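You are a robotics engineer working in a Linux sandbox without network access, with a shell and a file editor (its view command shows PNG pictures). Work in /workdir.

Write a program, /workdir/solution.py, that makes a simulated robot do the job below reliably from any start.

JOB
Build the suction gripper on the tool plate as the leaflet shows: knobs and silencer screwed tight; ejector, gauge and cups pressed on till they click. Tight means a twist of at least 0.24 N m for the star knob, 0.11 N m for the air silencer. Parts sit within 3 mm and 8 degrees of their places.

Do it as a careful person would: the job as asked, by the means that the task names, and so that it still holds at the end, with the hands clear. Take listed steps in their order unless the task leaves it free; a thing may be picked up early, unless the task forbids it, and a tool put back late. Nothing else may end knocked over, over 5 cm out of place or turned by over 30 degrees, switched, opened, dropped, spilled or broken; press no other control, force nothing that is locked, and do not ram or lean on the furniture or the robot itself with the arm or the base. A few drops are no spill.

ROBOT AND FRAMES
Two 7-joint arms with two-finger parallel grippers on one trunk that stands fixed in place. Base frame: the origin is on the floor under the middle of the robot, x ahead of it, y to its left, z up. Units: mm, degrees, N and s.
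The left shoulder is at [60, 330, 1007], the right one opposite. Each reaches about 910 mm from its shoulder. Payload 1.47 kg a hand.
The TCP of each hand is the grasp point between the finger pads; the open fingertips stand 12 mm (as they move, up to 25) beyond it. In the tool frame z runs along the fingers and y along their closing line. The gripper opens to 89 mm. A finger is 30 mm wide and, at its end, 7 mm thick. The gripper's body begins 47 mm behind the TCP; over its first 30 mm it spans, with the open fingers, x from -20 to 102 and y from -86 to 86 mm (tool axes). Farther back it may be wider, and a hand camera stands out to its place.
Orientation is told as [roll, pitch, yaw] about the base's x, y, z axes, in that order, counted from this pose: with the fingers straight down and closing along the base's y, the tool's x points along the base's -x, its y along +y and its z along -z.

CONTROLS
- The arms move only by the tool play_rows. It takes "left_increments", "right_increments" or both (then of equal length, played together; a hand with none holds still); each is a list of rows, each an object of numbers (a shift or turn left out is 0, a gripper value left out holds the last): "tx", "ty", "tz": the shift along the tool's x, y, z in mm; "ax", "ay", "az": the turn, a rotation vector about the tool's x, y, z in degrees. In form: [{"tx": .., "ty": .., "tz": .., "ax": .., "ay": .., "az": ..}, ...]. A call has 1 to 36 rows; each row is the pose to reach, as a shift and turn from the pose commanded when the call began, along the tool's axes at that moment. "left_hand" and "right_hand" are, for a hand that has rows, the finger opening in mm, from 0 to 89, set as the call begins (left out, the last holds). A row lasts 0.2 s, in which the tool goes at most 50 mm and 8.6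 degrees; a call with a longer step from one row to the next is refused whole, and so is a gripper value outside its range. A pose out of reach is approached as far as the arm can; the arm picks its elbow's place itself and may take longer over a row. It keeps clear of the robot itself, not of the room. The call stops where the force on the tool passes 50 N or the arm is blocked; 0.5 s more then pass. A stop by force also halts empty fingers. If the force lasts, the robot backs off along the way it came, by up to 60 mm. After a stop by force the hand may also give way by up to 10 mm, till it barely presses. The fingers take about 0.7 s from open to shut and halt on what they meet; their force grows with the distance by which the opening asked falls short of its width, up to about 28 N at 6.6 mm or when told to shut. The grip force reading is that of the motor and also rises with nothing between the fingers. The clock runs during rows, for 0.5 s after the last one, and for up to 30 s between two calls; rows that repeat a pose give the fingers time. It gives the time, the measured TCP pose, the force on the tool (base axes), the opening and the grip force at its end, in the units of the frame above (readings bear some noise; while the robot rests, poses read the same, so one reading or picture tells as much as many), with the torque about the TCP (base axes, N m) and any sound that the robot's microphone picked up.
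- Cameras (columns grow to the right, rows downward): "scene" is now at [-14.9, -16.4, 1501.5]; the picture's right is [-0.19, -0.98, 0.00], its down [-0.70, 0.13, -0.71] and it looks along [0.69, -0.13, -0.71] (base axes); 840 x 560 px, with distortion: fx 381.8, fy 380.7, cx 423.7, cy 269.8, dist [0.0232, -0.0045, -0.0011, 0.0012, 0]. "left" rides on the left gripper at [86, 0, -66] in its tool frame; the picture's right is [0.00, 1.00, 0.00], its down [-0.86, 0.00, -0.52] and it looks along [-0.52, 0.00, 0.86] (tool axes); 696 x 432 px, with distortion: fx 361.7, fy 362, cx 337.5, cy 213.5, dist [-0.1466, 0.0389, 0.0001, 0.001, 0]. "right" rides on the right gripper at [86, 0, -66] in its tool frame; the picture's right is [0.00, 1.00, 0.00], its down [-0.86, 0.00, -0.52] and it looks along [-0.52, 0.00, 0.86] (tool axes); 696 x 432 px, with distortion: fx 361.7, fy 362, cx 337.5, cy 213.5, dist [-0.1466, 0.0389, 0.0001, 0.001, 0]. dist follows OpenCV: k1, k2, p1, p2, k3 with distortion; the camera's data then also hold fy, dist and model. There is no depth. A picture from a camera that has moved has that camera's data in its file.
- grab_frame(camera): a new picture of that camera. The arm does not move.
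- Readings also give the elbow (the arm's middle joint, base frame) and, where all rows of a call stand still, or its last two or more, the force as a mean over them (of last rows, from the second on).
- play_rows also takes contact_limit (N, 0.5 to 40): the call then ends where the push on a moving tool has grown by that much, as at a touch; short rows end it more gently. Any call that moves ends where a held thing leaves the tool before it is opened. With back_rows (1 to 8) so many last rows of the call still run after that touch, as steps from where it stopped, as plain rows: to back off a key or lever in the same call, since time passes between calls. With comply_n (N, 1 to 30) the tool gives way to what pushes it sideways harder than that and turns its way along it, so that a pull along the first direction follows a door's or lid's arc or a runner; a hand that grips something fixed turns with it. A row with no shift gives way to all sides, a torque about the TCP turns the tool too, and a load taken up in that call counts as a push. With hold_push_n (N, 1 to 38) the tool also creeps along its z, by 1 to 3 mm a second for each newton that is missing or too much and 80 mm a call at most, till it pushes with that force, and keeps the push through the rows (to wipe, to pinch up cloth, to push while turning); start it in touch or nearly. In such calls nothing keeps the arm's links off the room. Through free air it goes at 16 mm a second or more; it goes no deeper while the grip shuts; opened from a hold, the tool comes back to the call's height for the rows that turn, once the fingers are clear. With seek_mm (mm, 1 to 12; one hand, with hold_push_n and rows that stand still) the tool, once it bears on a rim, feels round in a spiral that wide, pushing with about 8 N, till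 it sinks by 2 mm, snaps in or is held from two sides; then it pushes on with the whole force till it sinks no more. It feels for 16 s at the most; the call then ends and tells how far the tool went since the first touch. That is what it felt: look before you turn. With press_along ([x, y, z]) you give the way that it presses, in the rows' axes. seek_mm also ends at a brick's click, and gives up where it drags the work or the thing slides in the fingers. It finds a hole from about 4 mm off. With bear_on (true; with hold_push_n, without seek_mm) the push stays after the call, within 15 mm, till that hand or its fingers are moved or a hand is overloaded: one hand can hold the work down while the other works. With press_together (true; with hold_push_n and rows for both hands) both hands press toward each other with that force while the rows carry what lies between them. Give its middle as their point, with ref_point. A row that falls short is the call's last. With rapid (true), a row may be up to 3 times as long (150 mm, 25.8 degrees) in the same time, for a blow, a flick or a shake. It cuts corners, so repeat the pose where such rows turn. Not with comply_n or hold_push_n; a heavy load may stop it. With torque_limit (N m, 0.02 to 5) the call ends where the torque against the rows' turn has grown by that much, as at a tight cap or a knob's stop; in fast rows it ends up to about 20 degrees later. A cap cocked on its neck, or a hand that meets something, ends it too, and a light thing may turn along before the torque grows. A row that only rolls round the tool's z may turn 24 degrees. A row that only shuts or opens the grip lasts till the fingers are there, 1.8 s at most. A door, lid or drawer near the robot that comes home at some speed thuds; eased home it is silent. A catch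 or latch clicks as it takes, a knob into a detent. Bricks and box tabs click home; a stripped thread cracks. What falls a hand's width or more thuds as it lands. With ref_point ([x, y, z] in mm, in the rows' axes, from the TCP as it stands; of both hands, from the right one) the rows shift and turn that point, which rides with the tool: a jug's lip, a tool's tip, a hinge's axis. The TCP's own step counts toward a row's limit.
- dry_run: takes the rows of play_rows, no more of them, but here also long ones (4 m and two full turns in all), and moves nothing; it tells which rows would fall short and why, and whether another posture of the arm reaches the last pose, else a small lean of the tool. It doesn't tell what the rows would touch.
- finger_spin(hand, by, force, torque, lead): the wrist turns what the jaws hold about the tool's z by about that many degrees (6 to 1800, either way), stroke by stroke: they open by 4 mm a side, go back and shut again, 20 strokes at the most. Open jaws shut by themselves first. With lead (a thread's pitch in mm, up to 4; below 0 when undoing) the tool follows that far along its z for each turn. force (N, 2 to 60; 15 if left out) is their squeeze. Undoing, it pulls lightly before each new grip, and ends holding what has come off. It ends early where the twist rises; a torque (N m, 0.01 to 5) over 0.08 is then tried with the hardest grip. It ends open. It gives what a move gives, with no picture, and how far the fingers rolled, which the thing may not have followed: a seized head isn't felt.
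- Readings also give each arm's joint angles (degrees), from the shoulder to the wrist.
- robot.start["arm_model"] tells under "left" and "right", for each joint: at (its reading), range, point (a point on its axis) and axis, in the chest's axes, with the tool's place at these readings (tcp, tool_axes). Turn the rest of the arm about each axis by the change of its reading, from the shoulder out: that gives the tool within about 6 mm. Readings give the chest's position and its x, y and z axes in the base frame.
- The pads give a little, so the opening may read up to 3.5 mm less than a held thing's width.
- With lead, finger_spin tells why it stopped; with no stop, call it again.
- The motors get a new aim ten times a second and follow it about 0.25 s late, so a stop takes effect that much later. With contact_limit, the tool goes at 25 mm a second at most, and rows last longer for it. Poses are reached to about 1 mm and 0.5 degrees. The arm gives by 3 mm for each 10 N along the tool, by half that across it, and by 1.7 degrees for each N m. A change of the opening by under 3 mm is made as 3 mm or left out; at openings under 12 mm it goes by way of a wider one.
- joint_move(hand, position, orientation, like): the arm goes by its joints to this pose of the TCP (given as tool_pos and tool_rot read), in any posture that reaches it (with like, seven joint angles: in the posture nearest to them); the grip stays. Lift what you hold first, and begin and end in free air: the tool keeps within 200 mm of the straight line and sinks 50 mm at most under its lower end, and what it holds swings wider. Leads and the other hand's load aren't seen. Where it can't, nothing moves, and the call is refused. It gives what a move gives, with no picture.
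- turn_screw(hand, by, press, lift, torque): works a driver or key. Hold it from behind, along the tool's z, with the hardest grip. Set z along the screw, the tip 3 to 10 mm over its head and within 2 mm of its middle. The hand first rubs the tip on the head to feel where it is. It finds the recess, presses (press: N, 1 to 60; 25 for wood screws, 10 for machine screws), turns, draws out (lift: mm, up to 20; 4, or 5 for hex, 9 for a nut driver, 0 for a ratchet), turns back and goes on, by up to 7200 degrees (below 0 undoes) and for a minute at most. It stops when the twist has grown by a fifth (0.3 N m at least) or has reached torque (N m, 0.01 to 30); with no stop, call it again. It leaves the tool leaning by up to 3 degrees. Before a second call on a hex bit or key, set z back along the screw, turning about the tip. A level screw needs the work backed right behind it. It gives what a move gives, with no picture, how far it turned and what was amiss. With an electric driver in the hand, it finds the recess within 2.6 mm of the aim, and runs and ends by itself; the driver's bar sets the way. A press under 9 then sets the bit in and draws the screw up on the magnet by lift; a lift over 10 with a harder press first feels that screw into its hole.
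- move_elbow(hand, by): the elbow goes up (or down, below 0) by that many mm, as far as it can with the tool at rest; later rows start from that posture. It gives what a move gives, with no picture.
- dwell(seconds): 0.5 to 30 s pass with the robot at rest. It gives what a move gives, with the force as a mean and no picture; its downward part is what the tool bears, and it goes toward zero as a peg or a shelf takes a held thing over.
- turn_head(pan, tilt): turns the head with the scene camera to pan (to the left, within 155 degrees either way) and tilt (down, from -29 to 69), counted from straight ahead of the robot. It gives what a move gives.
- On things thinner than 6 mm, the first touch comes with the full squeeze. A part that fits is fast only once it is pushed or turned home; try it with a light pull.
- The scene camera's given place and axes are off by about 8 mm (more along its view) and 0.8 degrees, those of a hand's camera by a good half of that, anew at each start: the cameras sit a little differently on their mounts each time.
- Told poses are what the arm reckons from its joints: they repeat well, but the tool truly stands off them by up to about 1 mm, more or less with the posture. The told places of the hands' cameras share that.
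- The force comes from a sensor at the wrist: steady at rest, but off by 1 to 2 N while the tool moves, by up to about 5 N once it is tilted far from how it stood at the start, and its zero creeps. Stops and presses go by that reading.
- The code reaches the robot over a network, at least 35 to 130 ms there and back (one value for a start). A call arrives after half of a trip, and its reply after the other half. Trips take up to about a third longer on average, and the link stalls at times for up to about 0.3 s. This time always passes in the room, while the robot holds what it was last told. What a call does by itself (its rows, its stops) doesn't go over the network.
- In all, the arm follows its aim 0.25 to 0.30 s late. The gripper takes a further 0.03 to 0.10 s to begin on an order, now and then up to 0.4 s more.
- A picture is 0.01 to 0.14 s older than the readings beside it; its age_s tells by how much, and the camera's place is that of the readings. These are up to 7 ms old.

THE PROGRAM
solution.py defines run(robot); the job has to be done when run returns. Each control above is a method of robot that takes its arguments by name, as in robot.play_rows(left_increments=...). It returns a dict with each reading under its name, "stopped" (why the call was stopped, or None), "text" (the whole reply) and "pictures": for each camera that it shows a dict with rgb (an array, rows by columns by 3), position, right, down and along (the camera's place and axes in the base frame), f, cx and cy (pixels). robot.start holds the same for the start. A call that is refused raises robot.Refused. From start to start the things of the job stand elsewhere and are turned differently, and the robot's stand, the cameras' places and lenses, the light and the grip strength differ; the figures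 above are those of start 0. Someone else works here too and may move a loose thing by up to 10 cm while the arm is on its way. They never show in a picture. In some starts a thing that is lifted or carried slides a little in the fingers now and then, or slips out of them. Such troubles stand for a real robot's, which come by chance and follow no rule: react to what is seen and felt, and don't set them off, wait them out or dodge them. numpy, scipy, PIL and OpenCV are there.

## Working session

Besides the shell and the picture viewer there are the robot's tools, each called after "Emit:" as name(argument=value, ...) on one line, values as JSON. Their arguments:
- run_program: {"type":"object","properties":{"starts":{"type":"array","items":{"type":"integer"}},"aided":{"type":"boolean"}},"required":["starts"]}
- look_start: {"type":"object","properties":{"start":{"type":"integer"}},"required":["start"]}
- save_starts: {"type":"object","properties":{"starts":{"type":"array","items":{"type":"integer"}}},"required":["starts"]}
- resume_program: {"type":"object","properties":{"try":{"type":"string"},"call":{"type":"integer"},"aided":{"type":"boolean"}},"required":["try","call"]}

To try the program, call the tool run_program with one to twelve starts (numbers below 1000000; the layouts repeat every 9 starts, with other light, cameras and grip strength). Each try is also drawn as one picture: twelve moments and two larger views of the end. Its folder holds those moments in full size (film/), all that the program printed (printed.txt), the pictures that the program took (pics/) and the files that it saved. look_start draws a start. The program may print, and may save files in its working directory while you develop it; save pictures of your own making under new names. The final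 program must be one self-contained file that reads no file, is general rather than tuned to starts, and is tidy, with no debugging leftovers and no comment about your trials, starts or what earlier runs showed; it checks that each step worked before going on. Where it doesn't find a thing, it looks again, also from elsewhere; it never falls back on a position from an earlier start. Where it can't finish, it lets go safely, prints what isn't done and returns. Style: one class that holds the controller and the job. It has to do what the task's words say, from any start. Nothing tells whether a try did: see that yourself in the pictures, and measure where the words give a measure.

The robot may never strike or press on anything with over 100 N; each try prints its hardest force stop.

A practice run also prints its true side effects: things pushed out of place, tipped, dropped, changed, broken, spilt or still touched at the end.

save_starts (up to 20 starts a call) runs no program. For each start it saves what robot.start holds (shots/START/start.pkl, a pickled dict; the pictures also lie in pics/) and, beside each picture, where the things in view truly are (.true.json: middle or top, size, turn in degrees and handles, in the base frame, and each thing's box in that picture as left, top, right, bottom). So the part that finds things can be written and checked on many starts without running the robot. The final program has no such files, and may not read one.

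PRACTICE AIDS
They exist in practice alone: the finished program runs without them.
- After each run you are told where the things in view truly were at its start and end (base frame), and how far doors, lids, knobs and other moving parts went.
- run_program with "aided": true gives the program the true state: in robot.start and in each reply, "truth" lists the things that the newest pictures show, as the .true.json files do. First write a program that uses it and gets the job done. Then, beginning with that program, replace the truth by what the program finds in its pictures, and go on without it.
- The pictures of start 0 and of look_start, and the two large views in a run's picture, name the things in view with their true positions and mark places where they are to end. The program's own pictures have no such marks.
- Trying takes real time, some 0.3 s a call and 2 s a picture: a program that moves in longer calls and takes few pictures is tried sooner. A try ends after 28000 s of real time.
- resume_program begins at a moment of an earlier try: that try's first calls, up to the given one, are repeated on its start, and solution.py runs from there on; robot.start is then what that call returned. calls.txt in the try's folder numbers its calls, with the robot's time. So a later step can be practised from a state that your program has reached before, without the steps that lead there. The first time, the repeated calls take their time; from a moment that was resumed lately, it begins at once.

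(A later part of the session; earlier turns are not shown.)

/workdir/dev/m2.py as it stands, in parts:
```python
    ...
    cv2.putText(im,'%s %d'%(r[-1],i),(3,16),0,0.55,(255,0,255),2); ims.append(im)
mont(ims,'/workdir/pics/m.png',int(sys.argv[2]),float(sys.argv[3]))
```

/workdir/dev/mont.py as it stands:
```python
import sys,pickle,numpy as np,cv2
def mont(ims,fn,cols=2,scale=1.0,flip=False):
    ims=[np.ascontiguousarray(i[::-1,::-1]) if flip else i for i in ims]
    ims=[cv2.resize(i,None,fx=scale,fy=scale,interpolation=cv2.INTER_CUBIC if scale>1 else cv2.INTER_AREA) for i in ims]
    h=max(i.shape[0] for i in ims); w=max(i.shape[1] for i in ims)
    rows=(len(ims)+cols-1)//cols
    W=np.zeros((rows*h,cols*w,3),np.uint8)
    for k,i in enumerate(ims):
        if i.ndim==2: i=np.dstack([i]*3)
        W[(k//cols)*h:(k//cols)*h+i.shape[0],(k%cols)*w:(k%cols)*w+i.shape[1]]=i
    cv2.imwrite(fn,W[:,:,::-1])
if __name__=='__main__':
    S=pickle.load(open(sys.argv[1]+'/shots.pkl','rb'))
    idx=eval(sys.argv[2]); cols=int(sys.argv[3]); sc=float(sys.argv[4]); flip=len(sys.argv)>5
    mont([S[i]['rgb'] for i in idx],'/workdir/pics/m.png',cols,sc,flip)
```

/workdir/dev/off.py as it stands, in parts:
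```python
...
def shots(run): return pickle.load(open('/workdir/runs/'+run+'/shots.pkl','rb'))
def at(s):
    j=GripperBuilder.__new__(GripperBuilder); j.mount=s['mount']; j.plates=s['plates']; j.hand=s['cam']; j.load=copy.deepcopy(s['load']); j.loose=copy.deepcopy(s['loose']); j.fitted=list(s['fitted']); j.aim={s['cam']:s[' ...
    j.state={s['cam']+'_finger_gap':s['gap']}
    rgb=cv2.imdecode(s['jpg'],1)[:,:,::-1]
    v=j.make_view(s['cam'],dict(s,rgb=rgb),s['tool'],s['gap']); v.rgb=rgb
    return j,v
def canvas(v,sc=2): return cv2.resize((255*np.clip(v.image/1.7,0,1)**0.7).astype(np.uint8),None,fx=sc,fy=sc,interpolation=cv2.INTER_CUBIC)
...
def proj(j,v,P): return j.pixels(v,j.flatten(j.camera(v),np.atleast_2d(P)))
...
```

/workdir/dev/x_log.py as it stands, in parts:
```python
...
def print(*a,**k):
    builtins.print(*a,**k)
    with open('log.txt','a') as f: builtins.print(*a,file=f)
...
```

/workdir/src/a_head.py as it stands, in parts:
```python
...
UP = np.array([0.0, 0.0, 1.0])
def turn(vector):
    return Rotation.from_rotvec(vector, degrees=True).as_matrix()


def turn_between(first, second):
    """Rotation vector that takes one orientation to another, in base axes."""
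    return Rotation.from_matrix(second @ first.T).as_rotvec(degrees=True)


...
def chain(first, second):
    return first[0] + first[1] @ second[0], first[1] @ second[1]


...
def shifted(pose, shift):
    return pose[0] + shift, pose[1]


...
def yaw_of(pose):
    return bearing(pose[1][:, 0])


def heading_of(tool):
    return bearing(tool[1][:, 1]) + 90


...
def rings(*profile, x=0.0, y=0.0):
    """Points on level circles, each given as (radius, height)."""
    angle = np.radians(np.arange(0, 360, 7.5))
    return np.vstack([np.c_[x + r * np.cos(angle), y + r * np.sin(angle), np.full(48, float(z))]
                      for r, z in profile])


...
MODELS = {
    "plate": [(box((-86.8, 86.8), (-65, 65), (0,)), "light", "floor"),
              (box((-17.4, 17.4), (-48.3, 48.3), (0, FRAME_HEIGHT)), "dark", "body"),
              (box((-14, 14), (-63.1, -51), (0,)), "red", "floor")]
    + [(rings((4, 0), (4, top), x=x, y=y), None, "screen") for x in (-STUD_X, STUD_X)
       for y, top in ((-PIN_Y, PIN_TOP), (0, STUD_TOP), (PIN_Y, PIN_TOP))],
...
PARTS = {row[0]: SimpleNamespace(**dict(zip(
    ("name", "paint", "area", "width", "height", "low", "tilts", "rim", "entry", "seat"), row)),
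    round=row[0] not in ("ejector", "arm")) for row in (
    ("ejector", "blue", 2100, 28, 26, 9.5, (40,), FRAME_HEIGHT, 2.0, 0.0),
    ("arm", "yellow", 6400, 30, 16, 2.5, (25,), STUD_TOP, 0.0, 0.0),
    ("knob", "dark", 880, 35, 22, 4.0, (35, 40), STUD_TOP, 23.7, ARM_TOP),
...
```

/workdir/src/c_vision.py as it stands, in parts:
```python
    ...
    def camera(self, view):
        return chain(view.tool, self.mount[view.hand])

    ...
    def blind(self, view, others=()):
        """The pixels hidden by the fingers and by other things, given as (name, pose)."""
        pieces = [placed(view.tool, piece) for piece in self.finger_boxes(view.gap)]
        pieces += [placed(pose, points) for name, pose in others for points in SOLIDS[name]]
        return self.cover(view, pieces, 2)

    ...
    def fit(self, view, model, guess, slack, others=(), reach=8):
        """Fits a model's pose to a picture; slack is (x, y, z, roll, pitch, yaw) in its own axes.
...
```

```bash
cd /workdir; cat > dev/t8.py <<'E'
from off import *
ims=[]
for r in (5,6,7,8):
    S=shots('023_start%d'%r); seen=set()
    best={}
    for i,s in enumerate(S):
        if s['by']!='run': continue
        j,v=at(s)
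        for t in s['truth']:
            if t['tilt']>20 and t['centre'][2]>700:
                c=np.array(t['centre']); p=proj(j,v,c)[0]; d=np.linalg.norm(j.camera(v)[0]-c)
                key=(t['name'],t['tilt']//30,tuple((c//8).astype(int)))
                if 60<p[0]<636 and 60<p[1]<372 and not j.blind(v)[int(p[1])-15:int(p[1])+15,int(p[0])-20:int(p[0])+20].any() and d<best.get(key,(330,))[0]:
                    h=int(36*362/d); x,y=p.astype(int)
                    im=cv2.resize(cv2.getRectSubPix(canvas(v,1),(2*h,2*h),(float(x),float(y))),(220,220),interpolation=cv2.INTER_CUBIC)
                    cv2.putText(im,'%d/%d t%d'%(r,i,t['tilt']),(3,16),0,0.55,(255,0,255),2)
                    best[key]=(d,im)
    ims+=[(k[0],k[1],b[1]) for k,b in best.items()]
ims.sort(key=lambda a:a[:2]); print(len(ims))
mont([a[2] for a in ims][:40],'/workdir/pics/m.png',8,1.0)
E
cd dev; python3 t8.py
```

```text
27
```

View /workdir/pics/m.png

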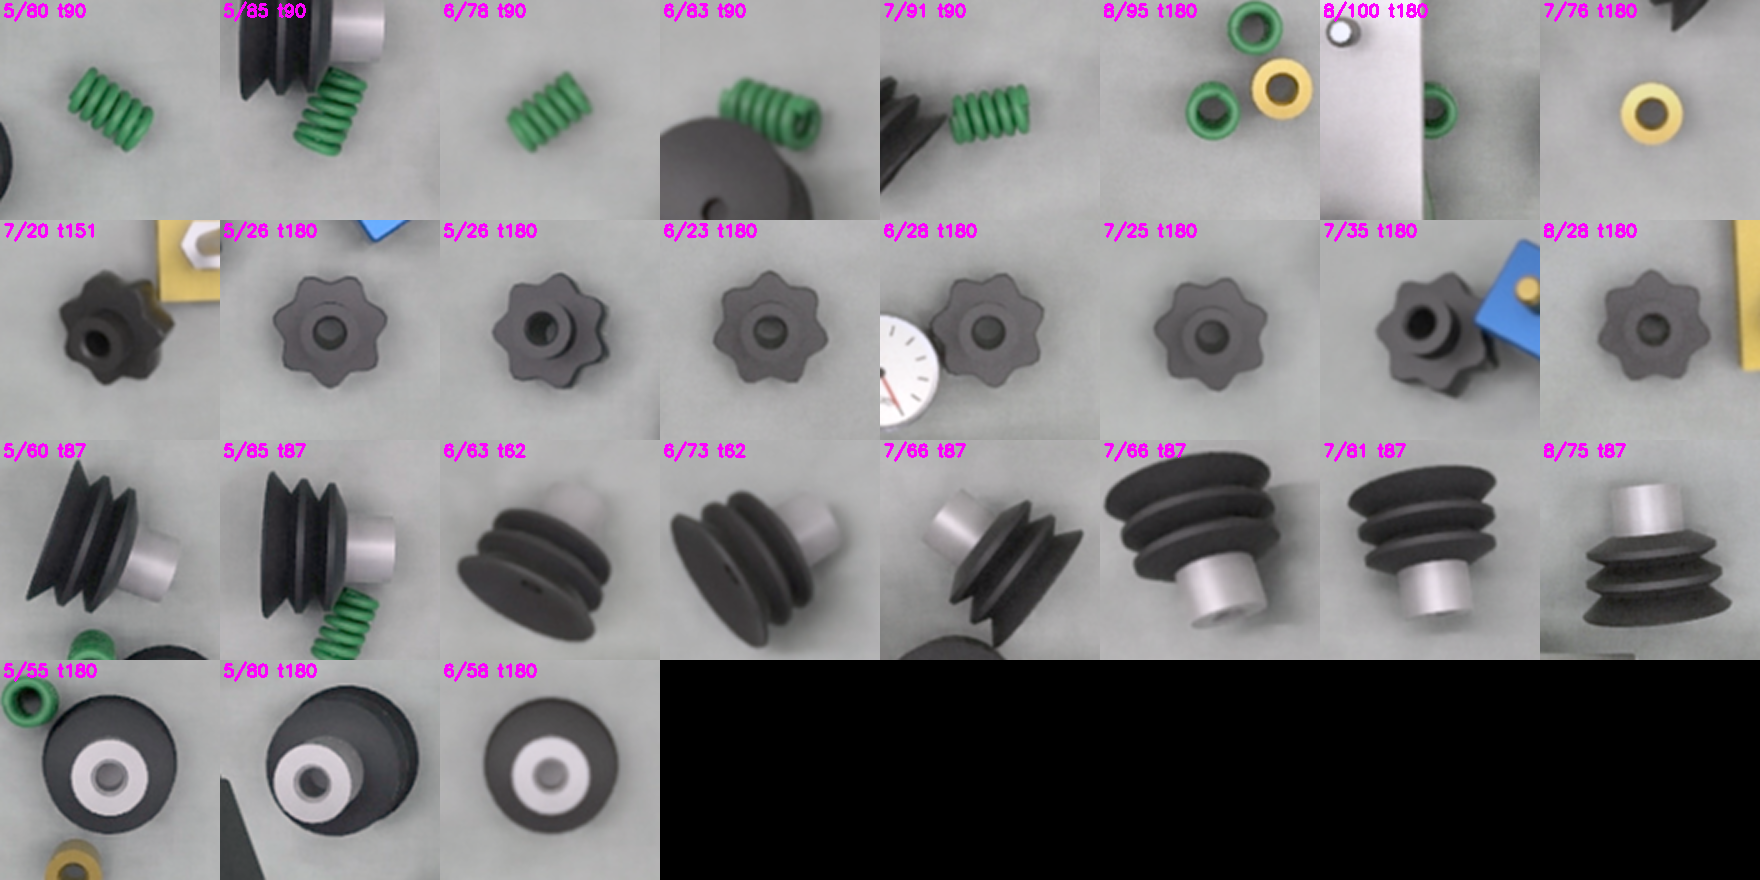

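```bash
cd /workdir/dev; cat > t9.py <<'E'
from off import *
import collections
R=collections.defaultdict(list)
for run in ('022_start1','022_start2','022_start3','022_start4','024_start4','024_start5'):
    S=shots(run); ref=None
    for i,s in enumerate(S):
        if not s['load'] or s['by'] not in('pick_up','bring','run'): continue
        j,v=at(s); L=j.load; name=L.name
        pose=chain(v.tool,L.grip); model=MODELS[name]
        if name=='cup':
            pose=(pose[0], turn((heading_of(v.tool) - yaw_of(pose)) * UP) @ pose[1]); model=[(rings((24,39.5))*(1,min(1,(v.gap+3.6)/48),1),'dark','body')]
        sl=(2,2,6,0,0 if PARTS[name].round else 2,3 if name=='knob' else 0 if PARTS[name].round else 1)
        f=max((j.fit(v,model,shifted(pose,-d*UP),sl,reach=5) for d in (0,5)),key=lambda f:f.support)
        T=[t for t in s['truth'] if name in t['name'] and ('arm' not in t['name'] or name=='arm') and np.linalg.norm(np.array(t['centre'][:2])-pose[0][:2])<25]
        tz=T[0]['centre'][2]-pose[0][2] if T else np.nan
        d=f.pose[0]-pose[0]; pit=turn_between(pose[1],f.pose[1])@pose[1][:,1]
        if s['by']=='pick_up': ref=(d,tz,f.support,pit)
        else: R[name].append('%s/%d ref %.1f p%.1f s%.2f -> dz %.1f (true %.1f) xy %.1f %.1f p%.1f s%.2f/%d'%(run[2]+run[-1],i,ref[0][2],ref[3],ref[2],d[2]-ref[0][2],tz-ref[1],*d[:2],pit,f.support,f.seen))
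for k,v in R.items():
    print(k); print('\n'.join(v))
E
python3 t9.py
```

```text
ejector
21/19 ref 1.3 p2.9 s0.98 -> dz -0.6 (true nan) xy 0.1 0.7 p2.8 s0.98/177
22/19 ref 0.9 p2.4 s0.99 -> dz -0.4 (true nan) xy -0.1 0.5 p2.4 s0.95/186
23/19 ref 2.2 p3.0 s0.97 -> dz -1.4 (true nan) xy 0.3 0.4 p1.6 s0.96/166
24/19 ref 0.8 p2.1 s0.98 -> dz -0.6 (true nan) xy 0.2 0.0 p1.1 s0.86/170
arm
21/23 ref 0.2 p-0.8 s1.00 -> dz -7.1 (true -5.9) xy 0.0 -0.2 p-1.6 s1.00/174
21/27 ref 0.4 p-0.8 s1.00 -> dz -1.2 (true 0.3) xy -0.0 -0.1 p-0.6 s0.98/156
21/33 ref 0.4 p-0.7 s1.00 -> dz -0.8 (true -0.5) xy -0.0 -0.0 p-0.3 s0.99/157
22/23 ref -0.2 p-0.8 s1.00 -> dz -0.8 (true 0.2) xy -0.1 -0.2 p-0.9 s0.97/149
22/29 ref -0.1 p-0.4 s1.00 -> dz -3.7 (true -3.0) xy -0.1 -0.2 p-1.3 s0.95/151
22/33 ref 0.2 p-0.5 s1.00 -> dz -1.0 (true -0.7) xy -0.1 -0.1 p-0.8 s0.97/148
23/23 ref 0.2 p-0.7 s1.00 -> dz -1.1 (true -0.9) xy -0.1 0.1 p-0.1 s0.98/152
23/27 ref 0.3 p-0.6 s1.00 -> dz -1.3 (true 0.5) xy -0.1 0.1 p-0.2 s0.99/154
24/23 ref 0.1 p-0.8 s0.99 -> dz -0.8 (true 0.0) xy -0.0 0.0 p-0.4 s1.00/147
24/27 ref 0.3 p-0.5 s0.98 -> dz -0.8 (true -0.0) xy -0.0 -0.0 p-0.3 s1.00/145
24/31 ref 0.5 p-0.8 s1.00 -> dz -0.6 (true -0.2) xy -0.0 -0.1 p-0.4 s1.00/146
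24/37 ref 0.3 p-0.6 s1.00 -> dz -0.7 (true 0.4) xy -0.1 -0.0 p-0.4 s1.00/147
24/41 ref 0.3 p-0.7 s1.00 -> dz -0.7 (true 0.2) xy -0.0 -0.0 p-0.5 s1.00/147
44/19 ref 0.0 p-0.7 s0.99 -> dz -0.7 (true 0.4) xy -0.1 -0.0 p-0.5 s1.00/149
44/20 ref 0.0 p-0.7 s0.99 -> dz -0.6 (true 0.2) xy -0.0 -0.0 p-0.5 s1.00/150
44/21 ref 0.0 p-0.7 s0.99 -> dz 1.2 (true 1.6) xy 0.0 -0.3 p0.4 s0.99/147
45/19 ref 0.1 p-0.2 s1.00 -> dz -0.7 (true -0.7) xy -0.1 0.1 p-0.0 s1.00/147
45/20 ref 0.1 p-0.2 s1.00 -> dz -0.7 (true 0.2) xy 0.0 0.1 p0.1 s1.00/147
45/21 ref 0.1 p-0.2 s1.00 -> dz -0.0 (true -0.1) xy -0.1 0.3 p0.7 s1.00/144
knob
21/37 ref 1.2 p-0.0 s1.00 -> dz 0.0 (true -0.9) xy 0.2 0.1 p-0.0 s0.92/107
21/41 ref -0.4 p-0.0 s0.85 -> dz 0.9 (true 0.2) xy 0.2 0.1 p0.0 s0.80/105
21/45 ref 0.1 p0.0 s0.82 -> dz -0.0 (true 0.3) xy 0.0 0.0 p-0.0 s0.74/105
22/37 ref 0.9 p-0.0 s0.98 -> dz 0.2 (true 0.4) xy 0.2 0.0 p-0.0 s0.91/120
22/41 ref -0.0 p0.0 s0.77 -> dz 0.2 (true 0.2) xy 0.0 -0.0 p-0.0 s0.80/116
24/45 ref 1.2 p-0.0 s0.86 -> dz -0.1 (true 0.0) xy 0.2 -0.0 p0.0 s0.84/113
24/52 ref -0.6 p-0.0 s0.68 -> dz 0.3 (true 0.2) xy -0.1 -0.1 p0.0 s0.68/110
44/25 ref -1.7 p0.0 s0.73 -> dz 0.7 (true -0.7) xy -0.5 -0.2 p0.0 s0.70/111
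44/26 ref -1.7 p0.0 s0.73 -> dz -1.8 (true -2.5) xy -0.6 -0.2 p-0.0 s0.68/108
44/27 ref -1.7 p0.0 s0.73 -> dz 1.2 (true -2.0) xy -1.8 -0.2 p-0.0 s0.69/107
45/25 ref 0.5 p-0.0 s0.78 -> dz 0.3 (true 0.1) xy 0.3 0.1 p0.0 s0.74/115
45/26 ref 0.5 p-0.0 s0.78 -> dz -1.3 (true -0.7) xy -0.3 -0.2 p0.0 s0.73/115
45/27 ref 0.5 p-0.0 s0.78 -> dz -0.5 (true -0.7) xy 0.8 0.1 p0.0 s0.74/115
silencer
21/49 ref 2.7 p0.0 s0.82 -> dz -3.4 (true nan) xy -0.1 0.0 p0.0 s0.62/50
22/45 ref -1.1 p0.0 s0.87 -> dz 2.9 (true nan) xy 0.1 0.0 p0.0 s0.62/55
24/56 ref 1.8 p0.0 s0.73 -> dz 1.0 (true nan) xy 0.5 -0.1 p0.0 s0.63/52
gauge
21/53 ref -0.9 p0.0 s0.97 -> dz -2.3 (true nan) xy -0.2 -0.0 p0.0 s0.97/78
22/49 ref -1.0 p0.0 s0.91 -> dz 0.1 (true nan) xy -0.3 -0.1 p0.0 s0.95/86
24/60 ref -0.4 p0.0 s0.94 -> dz 0.2 (true nan) xy -0.1 -0.0 p0.0 s0.98/81
bush
21/57 ref 1.2 p0.0 s0.99 -> dz -1.1 (true 0.5) xy -0.0 -0.1 p0.0 s0.86/71
21/61 ref 0.8 p0.0 s0.94 -> dz -0.1 (true 0.5) xy 0.1 0.0 p0.0 s0.81/72
21/65 ref 0.7 p0.0 s0.89 -> dz -2.5 (true 0.4) xy -0.3 -0.0 p0.0 s0.85/71
21/69 ref 5.0 p0.0 s1.00 -> dz -4.4 (true 0.2) xy 0.1 -0.0 p0.0 s0.69/71
22/53 ref 0.6 p0.0 s0.93 -> dz -0.1 (true -1.2) xy -0.2 -0.2 p0.0 s0.83/69
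22/57 ref 0.9 p0.0 s0.96 -> dz -1.0 (true 0.3) xy 0.1 0.1 p0.0 s0.85/72
22/61 ref 1.3 p0.0 s0.94 -> dz -1.6 (true 0.1) xy 0.1 0.0 p0.0 s0.80/71
22/65 ref 2.5 p0.0 s0.96 -> dz -1.4 (true 0.2) xy 0.1 0.1 p0.0 s0.81/70
24/64 ref 0.4 p0.0 s0.87 -> dz 2.1 (true 0.6) xy 0.3 0.2 p0.0 s0.88/69
24/68 ref -0.2 p0.0 s0.83 -> dz -0.2 (true -0.0) xy -0.0 0.0 p0.0 s0.85/65
24/72 ref 1.7 p0.0 s0.97 -> dz -2.3 (true 0.2) xy 0.2 0.1 p0.0 s0.88/68
spring
21/73 ref -10.1 p0.0 s0.82 -> dz 6.8 (true 0.1) xy -0.6 -0.1 p0.0 s0.94/32
21/77 ref -3.9 p0.0 s0.79 -> dz -0.8 (true 0.7) xy -0.9 -0.1 p0.0 s0.79/34
21/81 ref -5.2 p0.0 s0.79 -> dz 0.3 (true 0.5) xy -1.0 -0.2 p0.0 s0.88/34
21/85 ref -4.9 p0.0 s0.79 -> dz 0.7 (true 0.2) xy -0.7 -0.0 p0.0 s0.82/34
22/69 ref -5.9 p0.0 s0.78 -> dz 1.2 (true 0.8) xy -0.8 -0.1 p0.0 s0.88/33
22/73 ref -7.9 p0.0 s0.83 -> dz 2.2 (true -0.1) xy -1.0 -0.1 p0.0 s0.94/34
22/77 ref -9.0 p0.0 s0.81 -> dz 2.4 (true 0.6) xy -1.0 -0.3 p0.0 s0.88/34
22/81 ref -4.6 p0.0 s0.82 -> dz -2.6 (true -3.3) xy -0.9 -0.5 p0.0 s0.94/34
22/85 ref -4.3 p0.0 s0.82 -> dz -0.9 (true 0.3) xy -1.2 -0.1 p0.0 s0.82/34
cup
21/89 ref -0.3 p0.0 s1.00 -> dz -0.1 (true 0.3) xy -0.1 0.0 p0.0 s1.00/90
21/96 ref -1.0 p0.0 s1.00 -> dz 1.2 (true 1.1) xy -0.6 0.1 p0.0 s0.88/104
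21/100 ref -0.8 p0.0 s0.99 -> dz 1.1 (true 0.8) xy -0.3 -0.4 p0.0 s1.00/103
22/89 ref -0.6 p0.0 s1.00 -> dz -0.1 (true -0.1) xy -0.1 -0.1 p0.0 s1.00/89
22/93 ref -0.1 p0.0 s0.99 -> dz -0.1 (true 0.5) xy -0.0 0.0 p0.0 s0.99/91
22/97 ref -0.5 p0.0 s1.00 -> dz 0.7 (true 0.7) xy -0.5 -0.4 p0.0 s1.00/104
22/101 ref -0.6 p0.0 s0.92 -> dz 0.7 (true 0.2) xy -0.6 -0.3 p0.0 s1.00/104
```

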